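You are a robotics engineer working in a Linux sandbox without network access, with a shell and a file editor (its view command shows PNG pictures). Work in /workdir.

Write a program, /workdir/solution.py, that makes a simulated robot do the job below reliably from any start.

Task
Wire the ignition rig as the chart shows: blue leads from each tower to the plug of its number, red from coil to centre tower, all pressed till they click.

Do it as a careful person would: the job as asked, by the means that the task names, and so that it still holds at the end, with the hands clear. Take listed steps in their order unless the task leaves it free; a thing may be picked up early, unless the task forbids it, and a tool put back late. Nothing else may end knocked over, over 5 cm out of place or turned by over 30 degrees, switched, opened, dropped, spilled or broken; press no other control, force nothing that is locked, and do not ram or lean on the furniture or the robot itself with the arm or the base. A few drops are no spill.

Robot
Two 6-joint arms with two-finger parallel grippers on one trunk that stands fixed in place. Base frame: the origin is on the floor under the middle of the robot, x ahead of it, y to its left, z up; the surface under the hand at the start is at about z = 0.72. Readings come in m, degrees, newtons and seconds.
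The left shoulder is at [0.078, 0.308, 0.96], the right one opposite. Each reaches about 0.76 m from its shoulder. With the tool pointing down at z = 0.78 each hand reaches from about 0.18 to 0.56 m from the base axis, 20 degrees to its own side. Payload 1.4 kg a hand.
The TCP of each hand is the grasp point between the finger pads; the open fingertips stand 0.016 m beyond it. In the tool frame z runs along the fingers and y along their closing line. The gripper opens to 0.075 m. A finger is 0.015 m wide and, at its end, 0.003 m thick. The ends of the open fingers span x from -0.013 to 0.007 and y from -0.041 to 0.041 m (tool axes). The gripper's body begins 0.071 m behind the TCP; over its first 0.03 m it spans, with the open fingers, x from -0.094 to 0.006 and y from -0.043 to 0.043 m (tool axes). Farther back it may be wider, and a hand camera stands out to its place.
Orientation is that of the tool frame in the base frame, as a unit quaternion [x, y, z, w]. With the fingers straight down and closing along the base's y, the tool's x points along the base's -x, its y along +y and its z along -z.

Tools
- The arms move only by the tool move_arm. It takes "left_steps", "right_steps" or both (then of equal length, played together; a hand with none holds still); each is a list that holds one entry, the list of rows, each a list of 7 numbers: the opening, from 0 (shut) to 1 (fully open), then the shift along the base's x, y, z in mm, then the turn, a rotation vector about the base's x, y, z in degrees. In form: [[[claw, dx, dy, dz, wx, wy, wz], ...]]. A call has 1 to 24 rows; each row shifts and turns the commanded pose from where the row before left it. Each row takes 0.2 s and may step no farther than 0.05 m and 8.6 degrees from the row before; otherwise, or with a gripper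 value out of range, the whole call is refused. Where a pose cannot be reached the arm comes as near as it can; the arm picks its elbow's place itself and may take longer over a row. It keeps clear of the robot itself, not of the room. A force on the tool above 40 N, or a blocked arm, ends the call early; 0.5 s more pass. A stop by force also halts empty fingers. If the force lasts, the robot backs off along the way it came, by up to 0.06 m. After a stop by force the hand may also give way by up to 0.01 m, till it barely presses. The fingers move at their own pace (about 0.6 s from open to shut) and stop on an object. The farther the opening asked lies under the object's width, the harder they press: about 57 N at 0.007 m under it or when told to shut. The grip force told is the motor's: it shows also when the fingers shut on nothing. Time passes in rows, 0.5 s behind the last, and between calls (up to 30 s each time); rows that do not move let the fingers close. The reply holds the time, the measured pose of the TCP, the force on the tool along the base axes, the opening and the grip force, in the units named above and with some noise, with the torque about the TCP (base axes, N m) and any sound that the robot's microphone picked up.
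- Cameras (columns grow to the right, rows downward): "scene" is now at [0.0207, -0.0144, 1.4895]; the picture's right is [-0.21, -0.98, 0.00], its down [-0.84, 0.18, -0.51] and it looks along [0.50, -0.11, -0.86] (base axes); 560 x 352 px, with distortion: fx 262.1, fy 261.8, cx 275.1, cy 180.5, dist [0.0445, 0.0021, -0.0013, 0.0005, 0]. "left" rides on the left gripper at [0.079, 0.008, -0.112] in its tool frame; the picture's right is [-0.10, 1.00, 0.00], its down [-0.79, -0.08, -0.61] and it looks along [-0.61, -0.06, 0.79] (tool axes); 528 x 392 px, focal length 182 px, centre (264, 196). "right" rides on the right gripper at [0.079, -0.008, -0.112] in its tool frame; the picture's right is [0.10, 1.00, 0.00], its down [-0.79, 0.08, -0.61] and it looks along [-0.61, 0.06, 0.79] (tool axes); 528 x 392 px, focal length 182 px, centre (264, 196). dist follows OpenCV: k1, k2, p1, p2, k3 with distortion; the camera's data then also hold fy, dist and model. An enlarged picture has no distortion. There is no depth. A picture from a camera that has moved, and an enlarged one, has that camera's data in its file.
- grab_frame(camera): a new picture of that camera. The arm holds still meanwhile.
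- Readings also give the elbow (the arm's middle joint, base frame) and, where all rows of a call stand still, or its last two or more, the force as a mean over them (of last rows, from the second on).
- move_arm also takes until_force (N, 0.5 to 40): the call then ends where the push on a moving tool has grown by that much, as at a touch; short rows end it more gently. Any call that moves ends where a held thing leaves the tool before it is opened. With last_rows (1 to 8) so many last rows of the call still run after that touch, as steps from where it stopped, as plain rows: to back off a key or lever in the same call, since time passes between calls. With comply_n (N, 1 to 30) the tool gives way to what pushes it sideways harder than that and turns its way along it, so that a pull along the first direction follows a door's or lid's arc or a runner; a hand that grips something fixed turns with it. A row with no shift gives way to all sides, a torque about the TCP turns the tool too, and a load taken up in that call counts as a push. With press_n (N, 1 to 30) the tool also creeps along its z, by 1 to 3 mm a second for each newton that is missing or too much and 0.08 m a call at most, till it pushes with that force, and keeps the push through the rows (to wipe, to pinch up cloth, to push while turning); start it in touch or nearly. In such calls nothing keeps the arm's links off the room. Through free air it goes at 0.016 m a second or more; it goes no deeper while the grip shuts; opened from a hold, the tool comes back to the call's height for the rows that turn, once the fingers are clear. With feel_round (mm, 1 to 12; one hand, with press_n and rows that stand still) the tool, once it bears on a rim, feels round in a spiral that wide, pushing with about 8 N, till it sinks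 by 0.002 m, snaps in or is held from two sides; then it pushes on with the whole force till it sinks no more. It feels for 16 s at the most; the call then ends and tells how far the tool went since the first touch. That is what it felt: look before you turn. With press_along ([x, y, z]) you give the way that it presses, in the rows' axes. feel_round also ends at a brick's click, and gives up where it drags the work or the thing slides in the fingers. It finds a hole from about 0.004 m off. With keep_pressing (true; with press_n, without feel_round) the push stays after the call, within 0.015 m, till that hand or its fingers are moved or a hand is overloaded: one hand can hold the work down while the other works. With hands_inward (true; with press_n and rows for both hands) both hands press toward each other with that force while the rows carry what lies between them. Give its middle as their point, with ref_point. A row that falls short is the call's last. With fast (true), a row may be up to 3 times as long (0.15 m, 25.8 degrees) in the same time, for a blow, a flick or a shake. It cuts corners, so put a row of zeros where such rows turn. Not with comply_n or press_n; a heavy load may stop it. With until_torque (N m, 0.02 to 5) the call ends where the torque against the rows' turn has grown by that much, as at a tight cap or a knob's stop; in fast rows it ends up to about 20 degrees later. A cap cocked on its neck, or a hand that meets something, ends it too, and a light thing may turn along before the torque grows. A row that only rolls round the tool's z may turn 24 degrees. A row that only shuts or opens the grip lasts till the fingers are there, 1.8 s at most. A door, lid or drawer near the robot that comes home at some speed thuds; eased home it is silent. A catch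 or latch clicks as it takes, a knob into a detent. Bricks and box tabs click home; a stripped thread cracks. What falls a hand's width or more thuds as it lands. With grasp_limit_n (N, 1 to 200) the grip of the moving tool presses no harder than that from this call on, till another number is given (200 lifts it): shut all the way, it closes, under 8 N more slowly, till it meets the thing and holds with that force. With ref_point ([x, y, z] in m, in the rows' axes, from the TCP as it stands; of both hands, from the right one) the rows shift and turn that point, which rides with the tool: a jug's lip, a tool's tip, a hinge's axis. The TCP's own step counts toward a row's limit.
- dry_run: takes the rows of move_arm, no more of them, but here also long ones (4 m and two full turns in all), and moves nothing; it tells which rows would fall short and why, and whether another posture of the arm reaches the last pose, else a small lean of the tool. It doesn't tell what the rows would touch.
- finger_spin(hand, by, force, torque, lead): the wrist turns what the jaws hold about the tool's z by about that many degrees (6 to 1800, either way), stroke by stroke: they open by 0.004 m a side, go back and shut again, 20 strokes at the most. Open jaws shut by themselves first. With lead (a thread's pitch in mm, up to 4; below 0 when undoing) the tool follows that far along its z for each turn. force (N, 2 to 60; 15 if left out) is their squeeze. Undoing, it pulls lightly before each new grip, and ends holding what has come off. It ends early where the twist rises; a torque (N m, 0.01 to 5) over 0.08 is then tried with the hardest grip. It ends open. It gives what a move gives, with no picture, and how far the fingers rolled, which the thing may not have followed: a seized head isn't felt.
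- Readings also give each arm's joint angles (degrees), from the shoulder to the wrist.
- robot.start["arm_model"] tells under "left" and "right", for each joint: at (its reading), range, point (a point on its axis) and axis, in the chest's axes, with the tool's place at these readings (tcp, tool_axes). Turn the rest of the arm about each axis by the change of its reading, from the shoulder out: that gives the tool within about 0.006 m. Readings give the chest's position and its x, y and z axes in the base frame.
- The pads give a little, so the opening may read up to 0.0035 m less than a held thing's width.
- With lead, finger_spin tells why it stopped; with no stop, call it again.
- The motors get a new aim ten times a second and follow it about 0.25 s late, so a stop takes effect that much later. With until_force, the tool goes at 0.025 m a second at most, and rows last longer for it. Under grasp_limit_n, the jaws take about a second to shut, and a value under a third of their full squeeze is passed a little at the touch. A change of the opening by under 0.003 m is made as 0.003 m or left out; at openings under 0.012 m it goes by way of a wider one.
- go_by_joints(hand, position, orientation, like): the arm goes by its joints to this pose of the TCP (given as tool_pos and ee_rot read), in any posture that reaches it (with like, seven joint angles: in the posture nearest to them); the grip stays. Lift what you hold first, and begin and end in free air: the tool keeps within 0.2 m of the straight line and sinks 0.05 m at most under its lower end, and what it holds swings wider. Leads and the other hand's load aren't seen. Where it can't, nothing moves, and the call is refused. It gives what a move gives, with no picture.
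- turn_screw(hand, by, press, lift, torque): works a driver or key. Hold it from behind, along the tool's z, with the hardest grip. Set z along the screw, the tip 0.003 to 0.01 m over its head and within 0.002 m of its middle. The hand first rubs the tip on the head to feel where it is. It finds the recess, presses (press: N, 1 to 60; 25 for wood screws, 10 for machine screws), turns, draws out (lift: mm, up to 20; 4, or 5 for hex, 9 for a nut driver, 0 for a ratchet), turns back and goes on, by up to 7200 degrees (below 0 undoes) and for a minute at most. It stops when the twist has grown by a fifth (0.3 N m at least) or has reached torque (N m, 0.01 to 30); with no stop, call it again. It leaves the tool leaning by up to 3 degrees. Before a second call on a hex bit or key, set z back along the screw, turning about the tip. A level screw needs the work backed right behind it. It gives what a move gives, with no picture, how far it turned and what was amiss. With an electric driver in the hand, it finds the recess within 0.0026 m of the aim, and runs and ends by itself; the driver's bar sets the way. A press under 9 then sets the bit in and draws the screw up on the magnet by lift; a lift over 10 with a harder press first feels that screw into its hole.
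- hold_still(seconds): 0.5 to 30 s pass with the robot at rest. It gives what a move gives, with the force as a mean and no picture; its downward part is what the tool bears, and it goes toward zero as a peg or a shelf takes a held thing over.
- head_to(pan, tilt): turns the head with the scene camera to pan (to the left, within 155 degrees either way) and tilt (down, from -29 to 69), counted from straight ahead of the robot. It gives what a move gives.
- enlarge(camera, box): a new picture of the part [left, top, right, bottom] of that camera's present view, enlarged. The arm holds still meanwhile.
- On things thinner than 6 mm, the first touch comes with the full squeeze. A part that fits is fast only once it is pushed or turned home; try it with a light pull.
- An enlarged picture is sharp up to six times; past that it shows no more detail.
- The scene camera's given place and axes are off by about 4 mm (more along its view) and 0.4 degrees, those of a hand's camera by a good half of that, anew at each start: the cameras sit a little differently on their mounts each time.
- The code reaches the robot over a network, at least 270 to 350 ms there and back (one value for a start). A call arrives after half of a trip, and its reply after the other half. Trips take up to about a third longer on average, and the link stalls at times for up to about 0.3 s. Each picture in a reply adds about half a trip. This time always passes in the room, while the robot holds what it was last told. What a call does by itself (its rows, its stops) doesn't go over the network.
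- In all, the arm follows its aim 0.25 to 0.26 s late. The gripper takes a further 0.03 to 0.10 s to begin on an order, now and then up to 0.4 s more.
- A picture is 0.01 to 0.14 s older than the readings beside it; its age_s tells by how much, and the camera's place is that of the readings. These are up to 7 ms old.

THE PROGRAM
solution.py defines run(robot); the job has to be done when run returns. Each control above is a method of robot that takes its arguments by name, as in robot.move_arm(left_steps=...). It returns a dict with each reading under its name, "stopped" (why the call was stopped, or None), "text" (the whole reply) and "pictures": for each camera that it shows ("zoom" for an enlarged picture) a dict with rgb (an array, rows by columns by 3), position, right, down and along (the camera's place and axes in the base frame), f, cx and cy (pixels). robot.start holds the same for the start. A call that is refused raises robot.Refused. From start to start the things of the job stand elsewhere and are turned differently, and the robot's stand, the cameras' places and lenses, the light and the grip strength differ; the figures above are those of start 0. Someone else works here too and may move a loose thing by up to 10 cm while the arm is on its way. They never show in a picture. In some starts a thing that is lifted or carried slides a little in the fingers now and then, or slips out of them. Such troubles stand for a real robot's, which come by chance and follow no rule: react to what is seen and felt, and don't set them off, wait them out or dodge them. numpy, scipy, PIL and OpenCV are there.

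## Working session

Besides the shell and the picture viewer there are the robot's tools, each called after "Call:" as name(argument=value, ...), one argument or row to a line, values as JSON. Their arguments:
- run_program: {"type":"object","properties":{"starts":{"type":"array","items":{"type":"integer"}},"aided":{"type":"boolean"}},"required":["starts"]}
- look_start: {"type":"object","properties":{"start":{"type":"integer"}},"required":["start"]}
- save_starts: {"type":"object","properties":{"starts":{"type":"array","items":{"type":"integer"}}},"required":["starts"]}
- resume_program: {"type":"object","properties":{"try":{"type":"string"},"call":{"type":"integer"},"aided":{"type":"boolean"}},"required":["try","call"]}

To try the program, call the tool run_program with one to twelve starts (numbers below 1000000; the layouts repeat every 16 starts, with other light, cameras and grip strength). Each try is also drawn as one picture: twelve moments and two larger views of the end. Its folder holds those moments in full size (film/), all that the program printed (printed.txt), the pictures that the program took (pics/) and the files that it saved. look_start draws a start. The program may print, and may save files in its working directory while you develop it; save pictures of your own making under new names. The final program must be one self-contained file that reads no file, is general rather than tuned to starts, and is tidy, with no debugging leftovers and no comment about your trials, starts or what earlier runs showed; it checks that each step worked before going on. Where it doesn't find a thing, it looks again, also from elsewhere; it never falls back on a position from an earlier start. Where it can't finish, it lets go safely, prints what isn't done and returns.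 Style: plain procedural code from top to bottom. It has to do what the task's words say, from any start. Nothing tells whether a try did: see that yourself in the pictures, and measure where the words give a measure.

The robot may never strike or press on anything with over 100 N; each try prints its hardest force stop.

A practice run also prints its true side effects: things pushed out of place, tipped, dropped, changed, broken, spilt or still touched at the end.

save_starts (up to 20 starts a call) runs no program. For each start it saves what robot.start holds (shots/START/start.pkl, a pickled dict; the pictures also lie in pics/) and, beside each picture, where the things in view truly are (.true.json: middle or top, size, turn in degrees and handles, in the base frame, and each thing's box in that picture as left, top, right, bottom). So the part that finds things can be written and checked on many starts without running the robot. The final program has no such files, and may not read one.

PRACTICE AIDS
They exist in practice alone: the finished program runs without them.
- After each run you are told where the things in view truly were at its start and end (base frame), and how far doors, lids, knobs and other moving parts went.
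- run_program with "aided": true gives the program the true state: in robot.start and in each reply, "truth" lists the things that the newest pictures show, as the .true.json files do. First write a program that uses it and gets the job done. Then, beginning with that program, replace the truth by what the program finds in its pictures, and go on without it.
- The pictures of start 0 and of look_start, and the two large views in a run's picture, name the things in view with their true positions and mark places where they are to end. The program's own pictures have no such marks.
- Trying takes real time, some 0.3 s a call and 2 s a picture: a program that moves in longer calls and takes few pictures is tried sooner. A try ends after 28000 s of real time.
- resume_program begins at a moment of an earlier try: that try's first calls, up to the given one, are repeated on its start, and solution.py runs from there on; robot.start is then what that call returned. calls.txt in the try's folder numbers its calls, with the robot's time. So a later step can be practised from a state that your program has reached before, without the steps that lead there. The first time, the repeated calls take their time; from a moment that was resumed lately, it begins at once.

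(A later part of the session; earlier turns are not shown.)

```bash
cd /workdir && cat src/p7_plan.py src/p6_pick.py
```

```text
# ---------------------------------------------------------------- planning how the boots go in
# A grip is the tool's pose in the frame of the boot whose tail it holds.

GRIP_POINT = np.array([-0.0165, 0.0, -0.0045])
RELEASE_OPENING = 0.02
STIFFNESS = np.array([300.0, 300.0, 300.0, 11.0, 10.0, 9.0])  # of the joints, N m per radian
HEADINGS = np.radians(np.arange(-180, 180, 10))
LEANS, TILTS = (a.ravel() for a in np.meshgrid(np.radians(np.r_[-160:-60:20, -60:61:10, 80:181:20]), np.radians([-15, 0, 10, 20, 30])))
REGRIP_COST = 6.0
GRIPS = (pose(turn(0, LEANS) @ turn(1, -TILTS), GRIP_POINT - np.outer(0.003 * np.abs(TILTS) + 0.0017 * np.abs(np.sin(LEANS)), [1, 0, 0]))
         @ pose(np.eye(3), [0.001, 0.0, -0.006]))


def seated(name, angle):
    """Pose of a boot that is home in a socket, with its tail heading that way."""
    return frame(-UP, -heading(np.asarray(angle, float)), socket_place(name) + BARREL_BASE * UP)


def yielding(hand, q, point):
    """How far the joints must be aimed beyond q for each newton that a point of the tool is to push along x, y and z."""
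    T = forward(hand, q[..., None, :] + 1e-4 * np.eye(7, 6))
    places = dot(T[..., :3, :3], point[..., None, None, :]) + T[..., :3, 3]
    return (places[..., :6, :] - places[..., 6:, :]) / 1e-4 / STIFFNESS[:, None]


def pressing_costs(hand, T, point, width):
    """How awkward it is for a hand to press down with a point of its tool at the poses T."""
    q, point = joints_for(hand, T), np.broadcast_to(point, T.shape[:-2] + (3,))
    room = np.minimum(joint_room(hand, q), joint_room(hand, joints_for(hand, shifted(T, 0.04 * UP))))
    room = np.minimum(np.minimum(room, joint_room(hand, q - 25 * yielding(hand, q, point)[..., 2]) + 0.05), np.nan_to_num(q[..., 2]) - 0.38)
    good, cost = room > 0.06, np.full(room.shape, 99.0)
    if good.any():
        gaps = room_gaps(hand, q[good], width)
        body, fingers = gaps[:, 2 * len(FINGER_BALLS):].min(1), gaps[:, :2 * len(FINGER_BALLS)].min(1)
        strut = unit(point[good] + TCP_FROM_WRIST + [0, 0, 0.04])
        cost[good] = (12 * np.maximum(0.3 - room[good], 0) ** 2 + 12 * np.maximum(1.05 - q[good][:, 2], 0) ** 2
                      + 2.5 * (1 + dot(T[good][:, 2, :3], strut))
                      + 100 * np.maximum(0.025 - body, 0) + 250 * np.maximum(0.004 - fingers, 0)
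                      + 99 * ((body < 0.006) | (fingers < -0.002))
                      + 25 * np.maximum(0.008 - strand_gap(hand, q[good], width), 0))
    return cost


def seating_costs(hand, name, grips):
    """For each grip and heading of the tail, how awkward it is for the hand to put a boot into a socket."""
    boots = seated(name, HEADINGS)
    tail_gap = bench_distance(carry(boots, TAIL_END - np.outer([0, 0.012, 0.025], [1, 0, 0]))).min(1)
    slant = np.arccos(unit(PIN_TIP - (grips @ mount(hand))[:, :3, 3])[:, 2:])  # seen from straight above, the boot hides its pin
    return (pressing_costs(hand, boots @ grips[:, None], carry(inverse(grips), PIN_TIP)[:, None], RELEASE_OPENING)
            + 100 * np.maximum(0.014 - tail_gap, 0) + 99 * (tail_gap < 0.006)
            + 80 * np.maximum(0.6 - slant, 0) ** 2 + 15 * np.maximum(slant - 0.95, 0) ** 2)


def loop_shapes(names):
    """For each pair of tail headings, the curve that a lead's cable would roughly take, seen from above."""
    ways = heading(HEADINGS)[:, :2]
    a, b = (socket_place(name)[:2] - TAIL_END[0] * ways for name in names)
    t = np.linspace(0, 1, 25)[:, None]
    chord = (1 - t) ** 2 * (1 + 2 * t) * a[:, None, None] + t ** 2 * (3 - 2 * t) * b[:, None]
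    bulge = t * (1 - t) ** 2 * ways[:, None, None] + t ** 2 * (1 - t) * ways[:, None]
    size = np.full(chord.shape[:2] + (1, 1), 0.3)
    for _ in range(8):
        length = norm(np.diff(chord + size * bulge, axis=2)).sum(2)
        size = np.clip(size + 1.5 * (0.87 * CABLE_LENGTH - length)[..., None, None], 0.05, 1.2)
    return chord + size * bulge


def loop_costs(names):
    """For each pair of tail headings, how sharply the cable bends and how near it comes to free sockets and loose leads."""
    curves = loop_shapes(names)
    steps = np.diff(curves, axis=2)
    bends = np.arccos(np.clip(dot(unit(steps[:, :, 1:]), unit(steps[:, :, :-1])), -1, 1))
    cost = 0.004 * np.minimum(bends ** 2 / np.maximum(norm(steps[:, :, 1:]), 0.008), 150).sum(2)
    for name in SOCKETS:
        if name not in S.plugged:
            part = {names[0]: slice(8, None), names[1]: slice(-8)}.get(name, slice(None))
            nearest = norm(curves[:, :, part] - socket_place(name)[:2]).min(2)
            cost = cost + (0.8 if name in ("coil", "centre tower") else 2.0) * np.exp(-(nearest / 0.028) ** 2)
    loose = S.loose[np.abs(to_rig(S.loose)[:, 1]) > 0.16, :2]
    return cost + 0.2 * np.exp(-(cKDTree(loose).query(curves)[0] / 0.02) ** 2).sum(2).clip(max=5)


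def weigh_loops(plan):
    """Note what each course of the cable costs, with the loose leads lying as they do now."""
    leftward = socket_place(plan.names[1])[1] - socket_place(plan.names[0])[1]
    loop = loop_costs(plan.names)
    plan.loop = np.array([loop + 10 * max(leftward, 0), loop.T + 10 * max(-leftward, 0)])


def make_plan(names, colour):
    """Costs of all the ways to put in one lead, for both ways to share its sockets out between the hands."""
    plan = SimpleNamespace(names=names, colour=colour, shares=[dict(zip(SIDE, pair)) for pair in (names, names[::-1])])
    plan.clearings = plan.given_up = 0
    plan.seating = {hand: np.array([seating_costs(hand, share[hand], GRIPS) for share in plan.shares]) for hand in SIDE}
    plan.failed = {name: np.zeros(len(HEADINGS)) for name in names}
    weigh_loops(plan)
    return plan


def off_heading(angle):
    """How far each of the headings is from an angle."""
    return np.abs((HEADINGS - angle + np.pi) % (2 * np.pi) - np.pi)


def tail_heading(B):
    return np.arctan2(-B[1, 0], -B[0, 0])


def hand_costs(plan, hand):
    """For each share and heading of the tail, the cost of a hand's part: with the grip that it has, and with a new one."""
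    costs = np.full((2, 2, len(HEADINGS)), 99.0)
    for k, share in enumerate(plan.shares):
        name = share[hand]
        if name in S.plugged:
            costs[0, k] *= (off_heading(tail_heading(S.plugged[name])) > 0.09) | (hand in S.held)
            continue
        if hand in S.held:
            costs[0, k] = plan.failed[name] + seating_costs(hand, name, inverse(S.held[hand])[None])[0]
        again = REGRIP_COST * (hand in S.held) * (3 if any(name in S.plugged for name in plan.names) else 1)
        costs[1, k] = 0.5 * plan.failed[name] + plan.seating[hand][k].min(0) + again
    return costs


def heading_costs(plan):
    """Cost for each share and each pair of tail headings (left, right)."""
    return plan.loop + hand_costs(plan, "left").min(0)[:, :, None] + hand_costs(plan, "right").min(0)[:, None]


def best_seating(plan):
    """The cheapest way to go on: its cost, and for each hand the socket, the tail's heading and whether it must grip anew."""
    cost = heading_costs(plan)
    k, *ways = index = np.unravel_index(cost.argmin(), cost.shape)
    return SimpleNamespace(cost=cost.min(), index=index, sockets=plan.shares[k], angles=dict(zip(SIDE, HEADINGS[ways])),
                           anew=[hand for hand, way in zip(SIDE, ways) if hand in S.held and hand_costs(plan, hand)[:, k, way].argmin()])


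def grip_costs(plan, hand):
    """For each of the grips that a free hand may take, how much more than the best one it costs to go on with."""
    others = heading_costs(plan).min(2 if hand == "left" else 1) - plan.seating[hand].min(1)
    cost = (plan.seating[hand] + others[:, None]).min((0, 2)).reshape(len(set(TILTS)), -1)
    cost = np.minimum(cost - cost.min(), REGRIP_COST)
    cost = (0.5 * cost + 0.5 * ndimage.uniform_filter(cost, 3, mode="nearest")).ravel() + 2 * (TILTS - 0.2) ** 2
    return cost - cost.min()


# ---------------------------------------------------------------- picking a lead up by its cable

PICK_OPENING = 0.018
FINGERTIPS = np.array([[x, y * (PICK_OPENING / 2 + 0.001), 0.016] for x in (-0.007, 0.005) for y in (-1, 1)])


def backed(T, distance):
    """The tool's pose drawn back along its fingers."""
    return shifted(T, -np.asarray(distance)[..., None] * T[..., :3, 2])


def holds_cable(hand):
    return 0.0025 < opening(hand) < 0.0075


def pinch_poses(line):
    """Ways to pinch a cable, as tool poses, their places on the line and their costs."""
    k, sign, tilt, lean = (a.ravel() for a in np.meshgrid(
        np.arange(2, len(line) - 2), (1, -1), np.radians([-20, 0, 15, 30, 42]), np.radians([-36, -18, 0, 18, 36])))
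    along = unit(line[k + 2] - line[k - 2])
    T = frame(-UP, sign[:, None] * along, line[k]) @ pose(turn(0, lean) @ turn(1, -tilt), np.zeros(3))
    T = T @ pose(np.eye(3), [0.001, 0, -0.007])
    sunk = np.maximum(-0.0035 - bench_distance(carry(T, FINGERTIPS)).min(-1), 0) / -T[:, 2, 2]
    from_end = STEP * np.minimum(k, len(line) - 1 - k)
    beside = bench_distance(carry(backed(T, sunk), FINGERTIPS * [1, 1.1, 1]) + 0.008 * UP).min(-1)
    cost = (0.6 * tilt ** 2 + 2.2 * lean ** 2 + 3 * along[:, 2] ** 2 + 60 * sunk + 450 * np.maximum(0.11 - from_end, 0) ** 2
            + 500 * np.maximum(0.004 - beside, 0) + 2 * (beside < 0))
    good = (sunk < 0.0085) & (np.abs(along[:, 2]) < 0.75)
    return backed(T, sunk)[good], k[good], cost[good]


def best_pinch(line, others, region):
    """The cheapest way to pinch a cable within a region without meeting the others: its cost, the hand and the pose."""
    T, k, cost = pinch_poses(line)
    cost = cost + 99 * (~region(line[k]) | (norm(line[k, None] - S.strands) < 0.009).any(1))
    ends = np.vstack([boot_places(other) for other in [line] + others])
    cost = cost + 60 * np.maximum(0.04 - norm(line[k, None] - ends).min(1), 0)
    points = np.vstack([line] + others)
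    local = carry(inverse(T), points)
    near = box_distance(np.abs(local[..., 0] + 0.002) - 0.008, np.abs(local[..., 1]) - PICK_OPENING / 2 - 0.003, local[..., 2] - 0.016)
    near[:, :len(line)][np.abs(np.arange(len(line)) - k[:, None]) < 8] = 1
    cost = cost + 250 * np.maximum(0.012 - near.min(1), 0)
    cost = cost + 1.5 * sum(norm(line[k] - place) < 0.025 for place in S.missed)
    best = (np.inf, None, None)
    for hand in SIDE:
        q, above = joints_for(hand, T), joints_for(hand, backed(T, 0.055))
        room = np.minimum(np.minimum(joint_room(hand, q), joint_room(hand, above)), q[:, 2] - 0.4)
        index = np.flatnonzero(room > 0.05)
        total = cost[index] + 2 * np.maximum(0.25 - room[index], 0)
        index, total = index[np.argsort(total)[:400]], np.sort(total)[:400]
        if len(index):
            gaps = room_gaps(hand, q[index], PICK_OPENING)
            body, fingers = gaps[:, 2 * len(FINGER_BALLS):].min(1), gaps[:, :2 * len(FINGER_BALLS)].min(1)
            shanks = gaps[:, :2 * len(FINGER_BALLS)][:, np.tile(FINGER_BALLS[:, 2] < 0, 2)].min(1)
            total = (total + 60 * np.maximum(0.025 - body, 0) + 400 * np.maximum(0.005 - shanks, 0)
                     + 99 * ((body < 0.008) | (fingers < -0.006)))
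            total = total + 40 * np.maximum(0.015 - strand_gap(hand, q[index], PICK_OPENING), 0)
            if total.min() < best[0]:
                best = (total.min(), hand, T[index[total.argmin()]])
    return best


def boot_places(line):
    """About where the boots lie that a traced cable ends in."""
    return np.array([line[end] + 0.02 * unit(line[end] - line[near]) for end, near in ((0, 2), (-1, -3))])


def covers(other, line):
    """From 0 to 1, how surely another cable lies across a lead; one under it, which its pins may rake up, counts less."""
    apart, to_boots = denser(other)[:, None] - line, denser(other)[:, None] - boot_places(line)
    crossing = norm(apart[..., :2]) < 0.005
    return max(0.2 + 0.8 * (apart[crossing][:, 2].max() > 0.003) if crossing.any() else 0,
               0.7 * ((norm(to_boots[..., :2]) < 0.022) & (to_boots[..., 2] > 0.002)).any())


def on_rig(points):
    """From 0 to 1, how likely it is that plugged cables will come to lie over the points."""
    x, y, _ = np.moveaxis(to_rig(points), -1, 0)
    return np.clip(1 - box_distance(np.abs(x - 0.02) - 0.14, np.abs(y) - 0.14, -1.0) / 0.04, 0, 1)


def is_plugged(line):
    tails = [carry(B, TAIL_END) for B in S.plugged.values()]
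    if any(norm(line - tail).min() < 0.015 for tail in tails):
        return True
    return len(S.strands) > 0 and np.mean(cKDTree(S.strands).query(line)[0] < 0.006) > 0.5


def lift_by_cable(hand, T, lines, colour):
    """Pinch the cable at the tool's pose T, after a close look at where it lies now, and lift it."""
    S.claw[hand] = PICK_OPENING
    if not travel({hand: joints_for(hand, backed(T, 0.055))}):
        return False
    glide({hand: backed(T, 0.035)})
    settle(hand, backed(T, 0.035), tolerance=0.002)
    points = np.vstack(lines)
    points = points[norm(points - T[:3, 3]) < 0.04]
    view = look(hand, points, 0.02)
    steps = np.arange(-0.01, 0.0101, 0.001)
    shifts = (steps[:, None, None] * T[:3, 1] + steps[::2, None] * T[:3, 0]).reshape(-1, 3)
    score = cable_score([view], [ridge(view, colour)], points + shifts[:, None]).clip(-0.2).mean(1)
    k = (score - 2000 * dot(shifts, shifts)).argmax()
    if score[k] < 0.3:
        return False
    T = shifted(T, shifts[k] * [1, 1, 0])
    settle(hand, backed(T, 0.02), tolerance=0.0015)
    glide({hand: T}, 0.04, until_force=20)
    set_grip(hand, 0.0)
    if holds_cable(hand):
        glide({hand: shifted(T, 0.03 * UP)}, 0.04)
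    if holds_cable(hand):
        return True
    S.missed.append(T[:3, 3])
    set_grip(hand, PICK_OPENING)
    glide({hand: backed(T, 0.055)})
    return False


def pick_options(found, colour, region):
    """The ways to pick a loose lead of a colour, or one of the other colour that lies on such a lead."""
    lines = [(kind, line) for kind in found for line in found[kind]]
    loose = np.array([len(line) > (10 if kind == "blue" else 22) and not is_plugged(line) for kind, line in lines])
    wanted = loose & [kind == colour for kind, _ in lines]
    cover = np.array([[other is not line and covers(other, line) for _, other in lines] for _, line in lines], float)
    urge = loose * [0.5 * on_rig(line).max() + 1.3 * on_rig(line).mean() + 3 * (norm(line[:, None, :2] - S.in_the_way[:, :2]) < 0.045).any()
                    for _, line in lines]
    options = []
    for k, (kind, line) in enumerate(lines):
        frees = wanted & (cover[:, k] > 0.5)
        if wanted[k] or (loose[k] and len(line) > 30 and (frees.any() or urge[k] > 0.9)):
            cost, hand, T = best_pinch(line, [other for _, other in lines if other is not line], region)
            cost += (4.5 * cover[k].sum() + 12 * max(0.27 - STEP * len(line), 0) - 2.5 * max(urge[k], (urge * frees).max())
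                     + (kind != colour) * (2 + 1.5 * S.moved_aside))
            if cost < 50:
                options.append(SimpleNamespace(cost=cost, hand=hand, pose=T, colour=kind, line=line))
    return options


def pick_from(centre, half, colour):
    """Pick the lead that is easiest to get from a patch of the bench. Gives the pick, or None."""
    looker = min(SIDE, key=lambda hand: norm(centre[:2] - [0.06, 0.3 * SIDE[hand]]))
    views = survey(looker, centre, half)

    def in_patch(points):
        return (np.abs(points[..., :2] - centre[:2]) < half + 0.03).all(-1) & (points[..., 2] > TABLE_Z) & (points[..., 2] < 0.9)

    found = {kind: trace_cables(views, kind, in_patch) for kind in ("blue", "red")}
    options = pick_options(found, colour, in_patch) if found[colour] else []
    keep('pick', views, found, options)
    say('options', [(o.colour[0], round(o.cost, 1)) for o in options])
    if not options:
        return None
    pick = min(options, key=lambda option: option.cost)
    S.loose = S.loose[cKDTree(pick.line[:, :2]).query(S.loose[:, :2])[0] > 0.012]
    rest(OTHER[pick.hand])
    return pick if lift_by_cable(pick.hand, pick.pose, found[pick.colour], pick.colour) else None
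```

```bash
cd /workdir && cat src/p9_seat.py
```

```text
# ---------------------------------------------------------------- pressing the boots in

PIN_LENGTH = PIN_TIP[2] - BARREL_BASE
HOVER = 0.022


def winding(T, toward):
    """By what angle a cable from the fingers toward a point misses the hand's body and the boot that they hold."""
    way = unit(((toward - T[..., :3, 3])[..., None, :] @ T[..., :3, :3])[..., 0, :])
    angles = np.radians(np.arange(50, 226, 12))
    return np.arccos((way[..., :1] * np.sin(angles) + way[..., 2:] * np.cos(angles)).max(-1).clip(-1, 1))


def cable_gaps(tools, boots):
    """What the cable between two boots has to spare: in its length, and in keeping off the tools that hold them."""
    ends = [carry(B, TAIL_END - [0.03, 0, 0]) for B in boots]
    gaps = [CABLE_LENGTH - 0.1 - norm(ends[0] - ends[1])]
    for T, end in zip(tools, ends[::-1]):
        gaps.append(0.04 * (winding(T, end) - 0.7))
        gaps.append(0.5 * (sight_gap(*ends, carry(T, HAND_BALLS[:, :3]), HAND_BALLS[:, 3]) - 0.015 - 0.3 * gaps[0]))
    return gaps


def carrying(plan):
    """The gaps that the held boots and their cable need on a way."""
    def gaps(q):
        tools = [forward(hand, q[hand]) for hand in S.held]
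        boots = [T @ held for T, held in zip(tools, S.held.values())]
        return ([bench_distance(carry(B, PIN_TIP)) - 0.025 for B in boots]
                + cable_gaps(tools, boots + [S.plugged[name] for name in plan.names if name in S.plugged]))
    return gaps


def strained():
    """Whether the cable pulls hard on the hands that hold its boots."""
    forces = [np.array(S.last[hand + "_force"]) for hand in S.held]
    return norm(forces[0] - forces[1]) > 28 if len(forces) == 2 else any(norm(force) > 18 for force in forces)


def over_socket(hand, name, angle, height):
    """The tool's pose that has the pin's tip at a height over a socket."""
    return shifted(seated(name, angle), (PIN_LENGTH + height) * UP) @ inverse(S.held[hand])


def waiting_posture(hand, own, busy):
    """Where a hand can wait with its boot while the other works at the pose busy: cost and joint angles."""
    other, count = OTHER[hand], 6000
    shifts = S.random.normal(size=(count, 3)) * [0.08, 0.08, 0.05] + [0, 0.05 * SIDE[hand], 0.07]
    turns = S.random.normal(0, 0.45, (count, 3))
    T = pose(rotation(turns) @ own[:3, :3], own[:3, 3] + shifts)
    q, low = joints_for(hand, T), shifted(busy, -HOVER * UP)
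    spare, *clear = cable_gaps([T, low], [T @ S.held[hand], low @ S.held[other]])
    cost = (2 * norm(shifts) + 0.4 * norm(turns) + 60 * np.maximum(0.025 - spare, 0) + 12 * np.maximum(spare - 0.05, 0)
            + 60 * np.maximum(0.012 - np.array(clear), 0).sum(0)
            + 20 * np.maximum(0.12 - np.minimum(joint_room(hand, q), np.nan_to_num(q[:, 2]) - 0.35), 0)
            + 60 * np.maximum(0.05 - bench_distance(carry(T @ S.held[hand], PIN_TIP)), 0))
    index = np.argsort(cost)[:900]
    index = index[cost[index] < 20]
    if not len(index):
        return np.inf, np.full(6, np.nan)
    q, cost = q[index], cost[index]
    gaps = [room_gaps(hand, q, 0.01).min(1), strand_gap(hand, q, 0.01) + 0.015]
    for way in (busy, shifted(busy, -(HOVER + PIN_LENGTH) * UP), backed(shifted(busy, -HOVER * UP), 0.04)):
        posture = joints_for(other, way)
        if not np.isnan(posture).any():
            gaps.append(arms_gap(hand, q, 0.01, posture, RELEASE_OPENING))
    gap = np.min(gaps, 0)
    cost = cost + 80 * np.maximum(0.04 - gap, 0) + 99 * (gap < 0.01)
    return cost.min(), q[cost.argmin()]


def bear(hand, point, aim, upright, forces):
    """Aim the soft joints so that a point of the tool exerts the forces, one to a row. Gives the new aim."""
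    q = joints_for(hand, pose(upright, carry(read_pose(hand), point) - upright @ point))
    goals = forward(hand, q + np.asarray(forces) @ yielding(hand, q, point).T)
    if np.isnan(goals).any():
        return aim
    rows = 1 + int(norm(rotvec(goals[0, :3, :3] @ aim[:3, :3].T)) / 0.05)
    stopped = play({hand: list(between(aim, goals[0], np.arange(1, rows + 1) / rows)) + list(goals[1:])}, aim)
    return read_pose(hand) if stopped else goals[-1]


def pushing(force, rocking=0.0):
    """The forces of a push straight down; a sideways force that goes round once frees a pin that sticks."""
    return np.vstack([np.zeros(3), rocking * heading(np.linspace(0, 2 * np.pi, 7 if rocking else 0)), np.zeros((2, 3))]) - force * UP


def push_to_click(hand, point, aim, forces, limit):
    """Push harder step by step, till the click or till the force read passes the limit, and ease off. Gives whether it came."""
    clicks, start, upright = S.clicks, carry(read_pose(hand), point), read_pose(hand)[:3, :3]
    for force in forces:
        aim = bear(hand, point, aim, upright, pushing(force, 2.0 * (force > 12)))
        gone = carry(read_pose(hand), point) - start
        say('   push', force, (gone * 1000).round(1), F(hand).round())
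        if S.clicks > clicks or S.last["stopped"] or norm(S.last[hand + "_force"]) > limit or norm(gone[:2]) > 0.006 + 0.0004 * force:
            break
    bear(hand, point, aim, upright, pushing(0))
    return S.clicks > clicks


def pull_out(hand, name):
    """Draw the held boot up and clear of a socket, pulling harder while it sticks. Gives whether it came."""
    aim, tip, force = read_pose(hand), carry(S.held[hand], PIN_TIP), 0
    upright, height = aim[:3, :3], (carry(tool(hand), tip) - socket_place(name))[2]
    for _ in range(20):
        before, pops = height, S.pops
        aim = bear(hand, tip, aim, upright, pushing(-force))
        height = (carry(tool(hand), tip) - socket_place(name))[2]
        say('   pull', force, round(1000 * height, 1), F(hand).round(), opening(hand))
        if height > 0.0008 * force - 0.003 or not holds_boot(hand):
            break
        force = 5 if S.pops > pops or height > before + 0.012 else min(force + 4, 38)
    bear(hand, tip, aim, upright, pushing(0))
    return holds_boot(hand) and height > -0.003 and not glide({hand: shifted(tool(hand), 0.03 * UP)}, 0.05)


def inched(hand, point, shifts):
    """Poses (as read) that shift a point of the tool by shoulder and elbow alone, as the soft wrist sticks in small moves."""
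    now = read_pose(hand)
    q = np.tile(np.nan_to_num(joints_for(hand, now)), (len(shifts), 1))
    return forward(hand, reach_for(hand, q, carry(now, point) + shifts, point))


def inch(hand, point, shift):
    return play({hand: inched(hand, point, np.outer(eased(1 + int(norm(shift) / 0.005)), shift))})


def pin_view(hand, hole):
    return look(hand, np.vstack([hole, carry(tool(hand) @ S.held[hand], np.array([PIN_TIP, TAIL_END, BOOT_TOP]))]), 0.017)


def sight_pin(hand, colour, hole, reach):
    """Find the held boot's pin anew, and a socket's hole in the same picture. Gives the hole, or None."""
    view = pin_view(hand, hole)
    shift, share = centre_pin(view, colour, tool(hand) @ S.held[hand])
    B = shifted(tool(hand) @ S.held[hand], shift * (share > 0.55))
    S.held[hand] = inverse(tool(hand)) @ B
    found, score = find_hole(view, hole, reach, [B])
    keep('pin', view, B, found)
    say('   pin', ((carry(B, PIN_TIP) - found) * 1000).round(1), 'read', ((carry(B, PIN_TIP) - hole) * 1000).round(1), round(score, 2), round(share, 2))
    return found if score > 0.3 else None


def pin_miss(hand, hole):
    """Look at a pin that has been set down. Gives by how much it missed the hole, or None where it has gone in."""
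    view, B = pin_view(hand, hole), tool(hand) @ S.held[hand]
    found, score = find_hole(view, hole, 0.007, [B])
    tip = carry(B, PIN_TIP)
    sight, off = unit(tip - view.T[:3, 3]), tip - (found if score > 0.3 else hole)
    miss = off - sight * off[2] / sight[2]
    brass = sample(colours(view)["brass"], project(view, tip + 0.0007 * unit(B[:3, 2] - sight * dot(sight, B[:3, 2]))))
    ahead = unit(sight * [1, 1, 0])
    behind_rim = dot(miss, ahead) < -0.002 and norm(np.cross(miss, ahead)) < 0.002
    keep('pin', view, B, found)
    say('   land u %.1f v %.1f z %.1f' % (1000 * dot(miss, ahead), 1000 * np.cross(ahead, miss)[2], 1000 * off[2]), round(score, 2), 'brass %.1f' % brass, ((tip - hole) * 1000).round(1), F(hand).round())
    if norm((tip - hole)[:2]) < 0.0065 and ((behind_rim and off[2] < -0.002) or (brass < 0.5 and (behind_rim or score < 0.3))):
        return None
    return miss


def enter(hand, name, colour):
    """Steer the held pin over a socket and set it down, till it goes in. Gives the hole's place and the arm's aim, or None."""
    hole, seen, landings = socket_place(name), False, 0
    bias = 0.001 * unit((camera_now(hand)[:3, 3] - hole) * [1, 1, 0])
    for step in range(20):
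        found = sight_pin(hand, colour, hole, 0.006 if seen else 0.012)
        if found is not None:
            hole, seen = found, True
        if landings == 6 or (step >= 2 and not seen) or not holds_boot(hand):
            break
        tip = carry(S.held[hand], PIN_TIP)
        way = hole + bias - carry(tool(hand), tip)
        if seen and way[2] > -0.012 and norm(way[:2]) < 0.0035:
            path = inched(hand, tip, np.vstack([way * [1, 1, 0.3], way * [1, 1, 0.7], way, way - 0.003 * UP]))
            if play({hand: path}):
                break
            upright = path[-1][:3, :3]
            aim = bear(hand, tip, path[-1], upright, np.vstack([np.outer([-2, -4], UP), pushing(min(7 + 1.5 * landings, 11), 1.5)]))
            miss = pin_miss(hand, hole)
            if miss is None:
                return hole, aim
            bear(hand, tip, aim, upright, pushing(0))
            bias, landings = bias - 0.3 * miss / max(norm(miss) / 0.003, 1), landings + 1
            way = np.maximum(hole - carry(tool(hand), tip), 0) * UP + 0.002 * UP
        if inch(hand, tip, way + 0.007 * UP):
            break
    return None


def shut_empty(hand):
    """Shut the fingers on nothing, drawing farther back as long as they catch something. They stay open otherwise."""
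    for _ in range(2):
        if opening(hand) > 0.002:
            set_grip(hand, 0.0)
        if opening(hand) < 0.002:
            return True
        say('   caught', opening(hand))
        let_go(hand, TAKE_OPENING, 0.03)
    return False


def pressing_pose(hand, name, B):
    """The best way to set a corner of the shut fingertips on a boot's top: its cost, the tool's pose and the corner."""
    leans, tilts = (a.ravel() for a in np.meshgrid(np.radians([-30, -15, 0, 15, 30]), np.radians([12, 20, 30])))
    R = seated(name, HEADINGS)[:, None, :3, :3] @ turn(0, leans) @ turn(1, -tilts)
    corners = np.broadcast_to(np.c_[0 * leans + 0.004, 0.0025 * np.sign(leans), 0 * leans + 0.016], R.shape[:-1])
    T = pose(R, carry(B, BOOT_TOP) - dot(R, corners[..., None, :]))
    q = np.nan_to_num(joints_for(hand, T))
    gap = arms_gap(hand, q, 0.0, joints(OTHER[hand]), opening(OTHER[hand]))
    cost = (pressing_costs(hand, T, corners, 0.0) + 5 * leans ** 2 + 0.5 * norm(q - joints(hand)) + 80 * np.maximum(0.035 - gap, 0)
            + S.random.uniform(0, 0.3, gap.shape))
    return cost.min(), T.reshape(-1, 4, 4)[cost.argmin()], corners.reshape(-1, 3)[cost.argmin()]


def press_home(hand, name, colour, B):
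    """Press a boot that stands in its socket home with the shut fingertips.

    Gives whether it clicked, or None where the boot is not there.
    """
    cost, T, corner = pressing_pose(hand, name, B)
    say('press', name, round(cost, 1))
    shut_empty(hand)
    if cost > 50 or not travel({hand: joints_for(hand, shifted(T, 0.035 * UP))}, 0.1) or not shut_empty(hand):
        return False
    glide({hand: shifted(T, 0.015 * UP)}, 0.05)
    clicked = False
    for step in range(8):
        views = boot_views(hand, B, 0.016)
        spread = np.array([0.002 if step else 0.004] * 2 + [0.002, 0.06, 0.06, 0.15])
        found, shares, _ = fit_boot(views, colour, B, spread, spread)
        keep('hand', views, found)
        if shares.max() < 0.4 and max(find_hole(view, socket_place(name), 0.007)[1] for view in views) > 0.38:
            say('   top gone', shares.round(2))
            clicked = None
            break
        if shares[0] > 0.17:
            sight = found[:3, 3] - views[0].T[:3, 3]
            B = shifted(found, sight * (B[2, 3] - found[2, 3]) / sight[2])
        way = carry(B, BOOT_TOP) - carry(tool(hand), corner)
        say('   top', shares.round(2), (-way * 1000).round(1))
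        if way[2] > -0.009 and norm(way[:2]) < 0.002 + 0.0004 * step:
            path = inched(hand, corner, np.outer(eased(4), way - 0.004 * UP))
            clicked = not play({hand: path}) and push_to_click(hand, corner, path[-1], (6, 11, 16, 20, 24, 27, 30, 33, 36), 37)
            break
        if inch(hand, corner, way + max(-way[2] - 0.008, 0.005) * UP):
            break
    glide({hand: shifted(T, 0.035 * UP)}, 0.06)
    return clicked


def insert(hand, name, angle, colour):
    """Put the held boot's pin into a socket and press till it clicks. Gives whether it did."""
    for _ in range(2):
        T, clicks = over_socket(hand, name, angle, HOVER), S.clicks
        if glide({hand: T}, 0.05) or not holds_boot(hand) or strained():
            return False
        settle(hand, T, carry(S.held[hand], PIN_TIP), 0.005, 2)
        say('   hover', np.degrees(rotvec(tool(hand)[:3, :3] @ T[:3, :3].T)).round(1), F(hand).round(), 'q3 %.0f' % np.degrees(joints(hand)[2]))
        hole, aim = enter(hand, name, colour) or (None, None)
        say('ENTER', aim is not None)
        if aim is not None:
            tip = carry(S.held[hand], PIN_TIP)
            clicked = push_to_click(hand, tip, aim, (11, 15, 19, 22), 28) or S.clicks > clicks
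            offset = carry(tool(hand), tip) - hole
            say('   eased', clicked, (offset * 1000).round(1), F(hand).round())
            if clicked or (offset[2] < -0.0065 and norm(offset[:2]) < 0.0075):
                let_go(hand, RELEASE_OPENING, 0.06)
                B = shifted(seated(name, angle), max(PIN_LENGTH + offset[2], 0.003) * UP)
                for _ in range(3):
                    if clicked is False:
                        clicked = press_home(hand, name, colour, B)
                return bool(clicked)
        if not pull_out(hand, name) or not measure_grip(hand, colour, 0.0012) or aim is None:
            break
    return False


def approach(plan, best):
    """Bring one held boot over its socket; the other hand, if it holds one too, waits nearby. Gives the hand and whether it got there."""
    hover = {hand: over_socket(hand, best.sockets[hand], best.angles[hand], HOVER) for hand in S.held}
    first = {hand: 0.4 * hand_costs(plan, hand)[0, best.index[0], way] for hand, way in zip(SIDE, best.index[1:])}
    stops = S.stops
    for most_lack in (0.005, 0.007, 0.012, 0.02) if len(S.held) == 2 else (0.02,):
        hand, goals = next(iter(S.held)), {}
        if len(S.held) == 2:
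            waits = {hand: waiting_posture(hand, hover[hand], hover[OTHER[hand]]) for hand in SIDE}
            hand = max(SIDE, key=lambda hand: waits[hand][0] + first[hand])
            goals[OTHER[hand]] = waits[OTHER[hand]][1]
            first[hand] -= 2
            say('waits', {h: round(w[0], 1) for h, w in waits.items()})
        goals[hand] = joints_for(hand, shifted(hover[hand], 0.015 * UP))
        arrived = travel(goals, 0.12, carrying(plan), most_lack)
        if arrived or S.stops > stops:
            break
    return hand, arrived


def seat_boot(plan):
    """Press in one of the held boots, or let go of one that is held too awkwardly."""
    best = best_seating(plan)
    share, angles = best.sockets, best.angles
    if best.anew:
        say('regrip', best.anew)
        plan.failed[share[best.anew[0]]] *= 0.5
        let_go(best.anew[0], TAKE_OPENING, STAND_OFF)
        return
    hand, arrived = approach(plan, best)
    name = share[hand]
    say('seat', hand, name, {h: np.degrees(t).round() for h, t in angles.items()}, 'cost %.1f' % best.cost, np.degrees(rotvec(S.held[hand][:3, :3].T)).round())
    if arrived and not strained() and holds_boot(hand) and measure_grip(hand, plan.colour, 0.0012):
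        cost = heading_costs(plan)
        if cost[best.index] > cost.min() + 2 or hand in best_seating(plan).anew:
            return
        if insert(hand, name, angles[hand], plan.colour):
            S.plugged[name] = seated(name, angles[hand])
            rest(hand)
            return
    say('seat failed', arrived, strained(), [F(h).round() for h in S.held])
    plan.failed[name] += 3 + 5 * (off_heading(angles[hand]) < 0.4)
    if hand not in S.held:
        rest(hand)
    elif strained() and (not retrace() or strained()):
        let_go(hand, TAKE_OPENING, STAND_OFF)


def unplug(name, colour):
    """Take a seated boot by its tail and draw it out again."""
    B, pops = S.plugged.pop(name), S.pops
    k = off_heading(tail_heading(B)).argmin()
    costs = {hand: seating_costs(hand, name, GRIPS)[:, k] + S.random.uniform(0, 0.7, len(GRIPS)) for hand in SIDE}
    hand = min(SIDE, key=lambda hand: costs[hand].min())
    grip = GRIPS[costs[hand].argmin()]
    rest(OTHER[hand])
    S.claw[hand] = RELEASE_OPENING
    if travel({hand: joints_for(hand, backed(B @ grip, 0.04))}):
        for distance in (0.025, 0.012, 0.0):
            spread = np.array([0.003, 0.003, 0.002, 0.02, 0.02, 0.15])
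            B, shares, _ = fit_boot(boot_views(hand, B, 0.018), colour, B, spread, spread)
            say('   seated', shares.round(2))
            glide({hand: backed(B @ grip, distance)}, 0.04)
            settle(hand, backed(B @ grip, distance), tolerance=0.0015)
        set_grip(hand, 0.0)
        S.held[hand] = inverse(tool(hand)) @ B
        if holds_boot(hand) and pull_out(hand, name):
            S.pops = max(pops, S.pops - 1)
            measure_grip(hand, colour, 0.002)
            return
        let_go(hand, RELEASE_OPENING)
    S.plugged[name] = seated(name, tail_heading(B))
```

```bash
cd /workdir && cat lg.sh lg3.sh; ./lg.sh 033 11 | awk -F'[][ ]' '$2>=1120 && $2<=1480' | cut -c1-170
```

```text
#!/bin/bash
D='   boot |checkpoint|   follow|   grip|heard|first touch'
grep -v -E "${3:-$D}" /workdir/runs/$1_start$2/log.txt | sed -E 's/ cpu[0-9]*\]/]/; s/ +/ /g; s/np.float64\(([^)]*)\)/\1/g; s/stopped in row [0-9]+ \([a-z]+ hand\)//; s/; the commanded pose.*//' | tr -d "'" | cut -c1-130
#!/bin/bash
r=$1; shift
for s in "$@"; do echo -n "== $s:"; ./lg.sh $r $s | grep -E 'take cost|\] seat|ENTER|eased|regrip|take (None|tang|lost|no)|closed|JOB|\] pick|lay down|STOP|retrace|EMPTY|pop|lost|CRASH|leant|thud|caught|gone|\] press|TIME' | sed -E 's/^\[([0-9]+) ([0-9]+)s\] (JOB|pick|seat [lr]|STOP|take tang|take no|regrip|CRASH|lost)/ @\1 \3/; s/^\[([0-9]+) ([0-9]+)s\]//; s/left/L/g; s/right/R/g; s/take cost /t/; s/ *eased (.).*/e\1/; s/seat failed (.)[a-z]* (.).*/FAIL\1\2/; s/\{the (.)[a-z]* ([a-z ]*) leant on something, up to ([0-9]+).*/lean\1\3/; s/: the force on the tool changed.*/ touch/; s/ False \[[^]]*\]//; s/ True \[[^]]*\]/g/; s/False/F/g; s/True/T/g; s/ *eased (.).*/e\1/; s/\.0([,}])/\1/g; s/\. / /g; s/take None/OK/; s/closed 0.0(09|10|11).*//; s/ENTER /E/;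 s/JOB \(\(?(tower|coil) ?(.).*/JOB\2/; s/pick \[[^]]*\]/pick/; s/: the force on the tool passed its limit at//; s/ \(the read.*//; s/, blue//; s/lay down.*/lay/; s/press [a-z]+ [0-9a-z]* ?([0-9.]+)$/p\1/; s/ cost / /; s/\{L: ([-0-9]+), R: ([-0-9]+)\}/\1,\2/; s/\[ ?([-0-9]+) [^]]*\.\]$/l\1/; s/seated \[.*/u/; s/tower /T/; s/plug /P/; s/seat ([LR]) /\1/' | tr -d '\n'; echo; done
[1120 2103s] top [0.51 0.34 0.34] [-8.8 -2. 15.9]
[1124 2106s] top [0.43 0.31 0.35] [-1.2 -0.3 6.5]
[1126 2110s] push 6 [-0.3 -0.2 -0. ] [-6. -2. 9.]
[1127 2112s] push 11 [-1.5 -0.9 -0.8] [-1. -0. 15.]
[1128 2114s] push 16 [-4.7 -1. -4.2] [ 0. -1. 19.]
[1129 2117s] push 20 [-6.7 -1.4 -8.4] [ 1. -0. 18.]
[1133 2126s] seat left plug 4 {left: -90.0, right: -60.0} cost 0.6 [-22. -21. 2.]
[1136 2129s] hover [-0.3 -0.1 -0. ] [-4. 2. 0.] q3 82
[1137 2129s] pin [-1. 2.7 21.9] read [-0.8 -0. 22.1] 0.72 0.83
[1139 2131s] pin [0.4 1.9 8.1] read [-0.3 1. 7.9] 0.64 0.85
[1142 2136s] land u -5.0 v -0.1 z -5.3 0.38 brass 0.0 [-1.4 0.6 -6.3] [-5. 3. 5.]
[1142 2136s] ENTER True
[1143 2138s] push 11 [-1.7 0.7 -4.3] [ 0. -0. 10.]
[1144 2141s] push 15 [-2.7 2.1 -6.7] [-4. 2. 18.]
[1145 2144s] push 19 [ -5.2 3.9 -10.2] [-0. 0. 22.]
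[1146 2147s] push 22 [ -6.3 4. -13.6] [ 0. -0. 25.]
[1147 2149s] eased False [ -1.2 0.8 -12.6] [-6. 4. 9.]
[1149 2151s] press plug 4 0.5
[1154 2156s] top [0.4 0.72] [-2.8 3.6 15.7]
[1157 2158s] top [0.36 0.63] [0.5 1. 6. ]
[1159 2162s] push 6 [ 0.4 1.3 -0.3] [ 4. -1. 11.]
[1160 2164s] push 11 [ 0.8 2.9 -1.7] [ 1. -1. 15.]
[1161 2167s] push 16 [-0.3 5. -6. ] [ 1. -0. 17.]
[1173 2189s] inspect [306, 306, 306, 258, 300, 294, 306, 162, 282, 306, 306, 306]
[1173 2189s] JOB (coil, centre tower)
[1184 2216s] options [(r, 2.7)]
[1194 2231s] pick [0.1097 0.2801 0.7251] (left, red)
[1204 2260s] scan [(0.5, 306)] [312] 
[1205 2260s] in the way 0.036
[1205 2260s] take cost 3.5 False [-60. 30.]
[1227 2292s] closed 0.0099
[1230 2292s] plan cost 2.0
[1236 2315s] {the right wrist leant on something, up to 5 N: }
[1236 2315s] take None
[1243 2327s] scan [] [258, 30, 54] 
[1244 2327s] in the way 0.036
[1244 2327s] take cost inf
[1253 2352s] scan [] [] 
[1254 2352s] in the way 0.036
[1254 2352s] take cost inf
[1263 2377s] scan [] [102, 108, 78, 36, 54, 42, 96, 54] 
[1264 2377s] in the way 0.0
[1264 2377s] take cost inf
[1273 2404s] scan [] [] 
[1274 2404s] in the way 0.036
[1274 2404s] take cost inf
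[1275 2414s] {the right forearm leant on something, up to 11 N: }
[1283 2427s] scan [] [84, 36, 42, 36] 
[1284 2427s] in the way 0.036
[1284 2427s] take cost inf
[1292 2446s] scan [] [126] 
[1293 2446s] in the way 0.036
[1293 2446s] take cost inf
[1302 2472s] scan [] [48, 102, 42, 30] 
[1303 2472s] in the way 0.036
[1303 2472s] take cost inf
[1312 2493s] scan [] [174] 
[1313 2493s] in the way 0.036
[1313 2493s] take cost inf
[1315 2511s] take no grip
[1317 2518s] lay down [ 0.06 -0.23 0.76] 2.0 33.0
[1333 2555s] options []
[1333 2555s] pick [-0.0402 0.28 0.7249] None
[1345 2576s] options []
[1345 2576s] pick [0.2 0.2798 0.7251] None
[1357 2600s] options []
[1357 2600s] pick [ 0.08 -0.2599 0.7249] None
[1368 2623s] options []
[1368 2623s] pick [-0.04 -0.2599 0.7249] None
[1380 2648s] options []
[1380 2648s] pick [ 0.2 -0.26 0.725] None
[1392 2674s] options []
[1392 2674s] pick [0.0799 0.2799 0.7251] None
[1404 2698s] options []
[1404 2698s] pick [0.2001 0.1598 0.7251] None
[1416 2724s] options []
[1416 2724s] pick [-0.0401 0.28 0.725 ] None
[1416 2724s] JOB FAILED
[1426 2742s] inspect [252, 306, 306, 228, 84, 294, 306, 186, 270, 306, 270, 288]
[1426 2742s] JOB (coil, centre tower)
[1438 2772s] options []
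[1438 2772s] pick [-0.0097 -0.2598 0.7251] None
[1451 2798s] options []
[1451 2798s] pick [0.2 0.28 0.725] None
[1462 2818s] options []
[1462 2818s] pick [-0.0401 0.28 0.725 ] None
[1473 2840s] options []
[1473 2840s] pick [ 0.1999 -0.26 0.725 ] None
```

```bash
cd /workdir && cat t47.py t64.py t63.py; cat lib.py; ls runs/033_start11 | grep -E 'keep_1[23]' | tr '\n' ' '; ls runs/033_start11 | grep -v keep | grep -v ck_; du -sh runs; df -h /workdir | tail -1
```

```text
from lib import *
ims=[];lab=[]
for a in sys.argv[1:]:
    r,s,n=a.split(':')
    V,holder,colour=kept(f'runs/{r}_start{s}/keep_{int(n):04d}_air.pkl')
    for v in V:
        h,w=v.rgb.shape[:2]; k=min(400/w,300/h) if len(sys.argv)<7 else min(250/w,240/h)
        ims.append((255*(cv2.resize(v.rgb,None,fx=k,fy=k,interpolation=cv2.INTER_AREA)/255.)**0.7).astype(np.uint8)); lab.append(a+v.camera)
    while len(ims)%4: ims.append(np.zeros((9,9,3),np.uint8)); lab.append('')
sheet(ims,8 if len(ims)>20 else 4,labels=lab)
from lib import *
import lib
ims=[]
for a in sys.argv[1:]:
    r,s,n=a.split(':')
    V,holder,colour=kept(f'runs/{r}_start{s}/keep_{int(n):04d}_air.pkl')
    lib.views_of_lead=lambda *a:V
    L=[]
    fb,tc=lib.find_boots,lib.trace_cables
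    def spy(v,c,reg):
        b=fb(v,c,reg); L.extend(x.line for x in b); return b
    def spy2(v,c,reg):
        b=tc(v,c,reg); L.extend(b); return b
    lib.find_boots,lib.trace_cables=spy,spy2
    res=scan_lead(holder,colour,0.1); lib.find_boots,lib.trace_cables=fb,tc
    print(a,res[2],[(len(l)*6,l[0].round(2),l[-1].round(2)) for l in L if len(l)>20])
    ims+=[cv2.resize(draw_lines(v,L),(440,327)) for v in V]
sheet(ims,4)
from lib import *
ims=[];lab=[]
for a in sys.argv[1:]:
    r,s,n,*ks=a.split(':')
    f=glob.glob(f'runs/{r}_start{s}/keep_{int(n):04d}_*.pkl')[0]
    V=kept(f)[0]
    V=V if isinstance(V,list) else [V]
    for k in (ks or range(len(V))):
        v=V[int(k)]
        ims.append((255*(cv2.resize(v.rgb,(600,int(600*v.rgb.shape[0]/v.rgb.shape[1])))/255.)**0.7).astype(np.uint8)); lab.append(a+v.camera)
sheet(ims,3 if len(ims)>4 else 2,labels=lab)
import pickle,glob,json,sys,time,os
for _f in sorted(glob.glob('/workdir/src/p[1-9]_*.py')): exec(compile(open(_f).read(),_f,'exec'))
np.set_printoptions(precision=4,suppress=True,linewidth=200)
def state(path):
    d,more=pickle.load(open(glob.glob('/workdir/runs/'+path+'*.pkl')[0],'rb')); take_readings(d['last']); vars(S).update(d); return more
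def pic(f,cam):
    f=glob.glob('/workdir/runs/'+f+'*.png')[0]
    c=json.load(open(f[:-4]+'.json')); c['rgb']=cv2.imread(f)[...,::-1].copy(); return make_view(cam,c)
def draw_boot(view,T,k=2,half=0.04,size=400,im=None):
    pts,nr,sh=boot_outline(unit(T[:3,3]-view.T[:3,3])@T[:3,:3])
    c=project(view,T[:3,3]); k=size/(2*half*view.f/depth(view,T[:3,3]))
    M=np.array([[k,0,size/2-k*c[0]],[0,k,size/2-k*c[1]]])
    im=cv2.warpAffine(view.rgb,M,(size,size),flags=cv2.INTER_CUBIC)
    im=(255*(im/255.)**0.7).astype(np.uint8)
    for p,cl in zip(project(view,carry(T,pts[sh])),OUTLINE_COLOUR[sh]):
        u=M@np.r_[p,1]; cv2.circle(im,(int(u[0]*8),int(u[1]*8)),9,[(0,255,0),(255,0,255),(255,255,0)][cl],-1,cv2.LINE_AA,3)
    return im
def sheet(ims,cols,out='/workdir/v/a.png',labels=None):
    h=max(i.shape[0] for i in ims); w=max(i.shape[1] for i in ims); rows=-(-len(ims)//cols)
    M=np.zeros((rows*h,cols*w,3),np.uint8)
    for n,i in enumerate(ims):
        i=i.copy()
        if labels: cv2.putText(i,str(labels[n]),(3,14),0,0.45,(255,255,0),1,cv2.LINE_AA)
        M[n//cols*h:n//cols*h+i.shape[0],n%cols*w:n%cols*w+i.shape[1]]=i
    cv2.imwrite(out,M[...,::-1])
PAL=[(255,255,0),(0,255,0),(255,0,255),(0,255,255),(255,128,0),(255,255,255),(128,255,128),(255,128,128),(0,0,0)]
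def draw_lines(view,lines):
    im=view.rgb.copy()
    for n,l in enumerate(lines):
        u=project(view,l); cv2.polylines(im,[(u*8).astype(np.int32)],False,PAL[n%9],1,cv2.LINE_AA,3)
        for e in (0,-1): cv2.circle(im,tuple(u[e].astype(int)),3,PAL[n%9],1)
        cv2.putText(im,'%d'%(len(l)*6-6),tuple(u[len(u)//2].astype(int)+3),0,0.4,PAL[n%9],1,cv2.LINE_AA)
    return im
def F(h): return np.array(S.last[h+"_force"])
def kept(f):
    things,st=pickle.load(open(f,'rb')); take_readings(st['last']); vars(S).update(st); return things
def keep(*a): pass
def say(*a):
    if os.environ.get("SAY"): print(*a)
keep_1204_air.pkl keep_1205_way.pkl keep_1210_hand.pkl keep_1213_hand.pkl keep_1218_hand.pkl keep_1221_hand.pkl keep_1230_hand.pkl keep_1243_air.pkl keep_1244_way.pkl keep_1253_air.pkl keep_1254_way.pkl keep_1263_air.pkl keep_1264_way.pkl keep_1273_air.pkl keep_1274_way.pkl keep_1283_air.pkl keep_1284_way.pkl keep_1292_air.pkl keep_1293_way.pkl keep_1302_air.pkl keep_1303_way.pkl keep_1312_air.pkl keep_1313_way.pkl keep_1333_pick.pkl keep_1345_pick.pkl keep_1357_pick.pkl keep_1368_pick.pkl keep_1380_pick.pkl keep_1392_pick.pkl calls.txt
film
film.png
log.txt
pics
printed.txt
solution.py
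16G	runs
/dev/vda        252G   17G   65G  21% /
```

```bash
cd /workdir && python3 t47.py 033:11:1204 033:11:1243 033:11:1253 033:11:1263 033:11:1273
```

```text
(no output)
```

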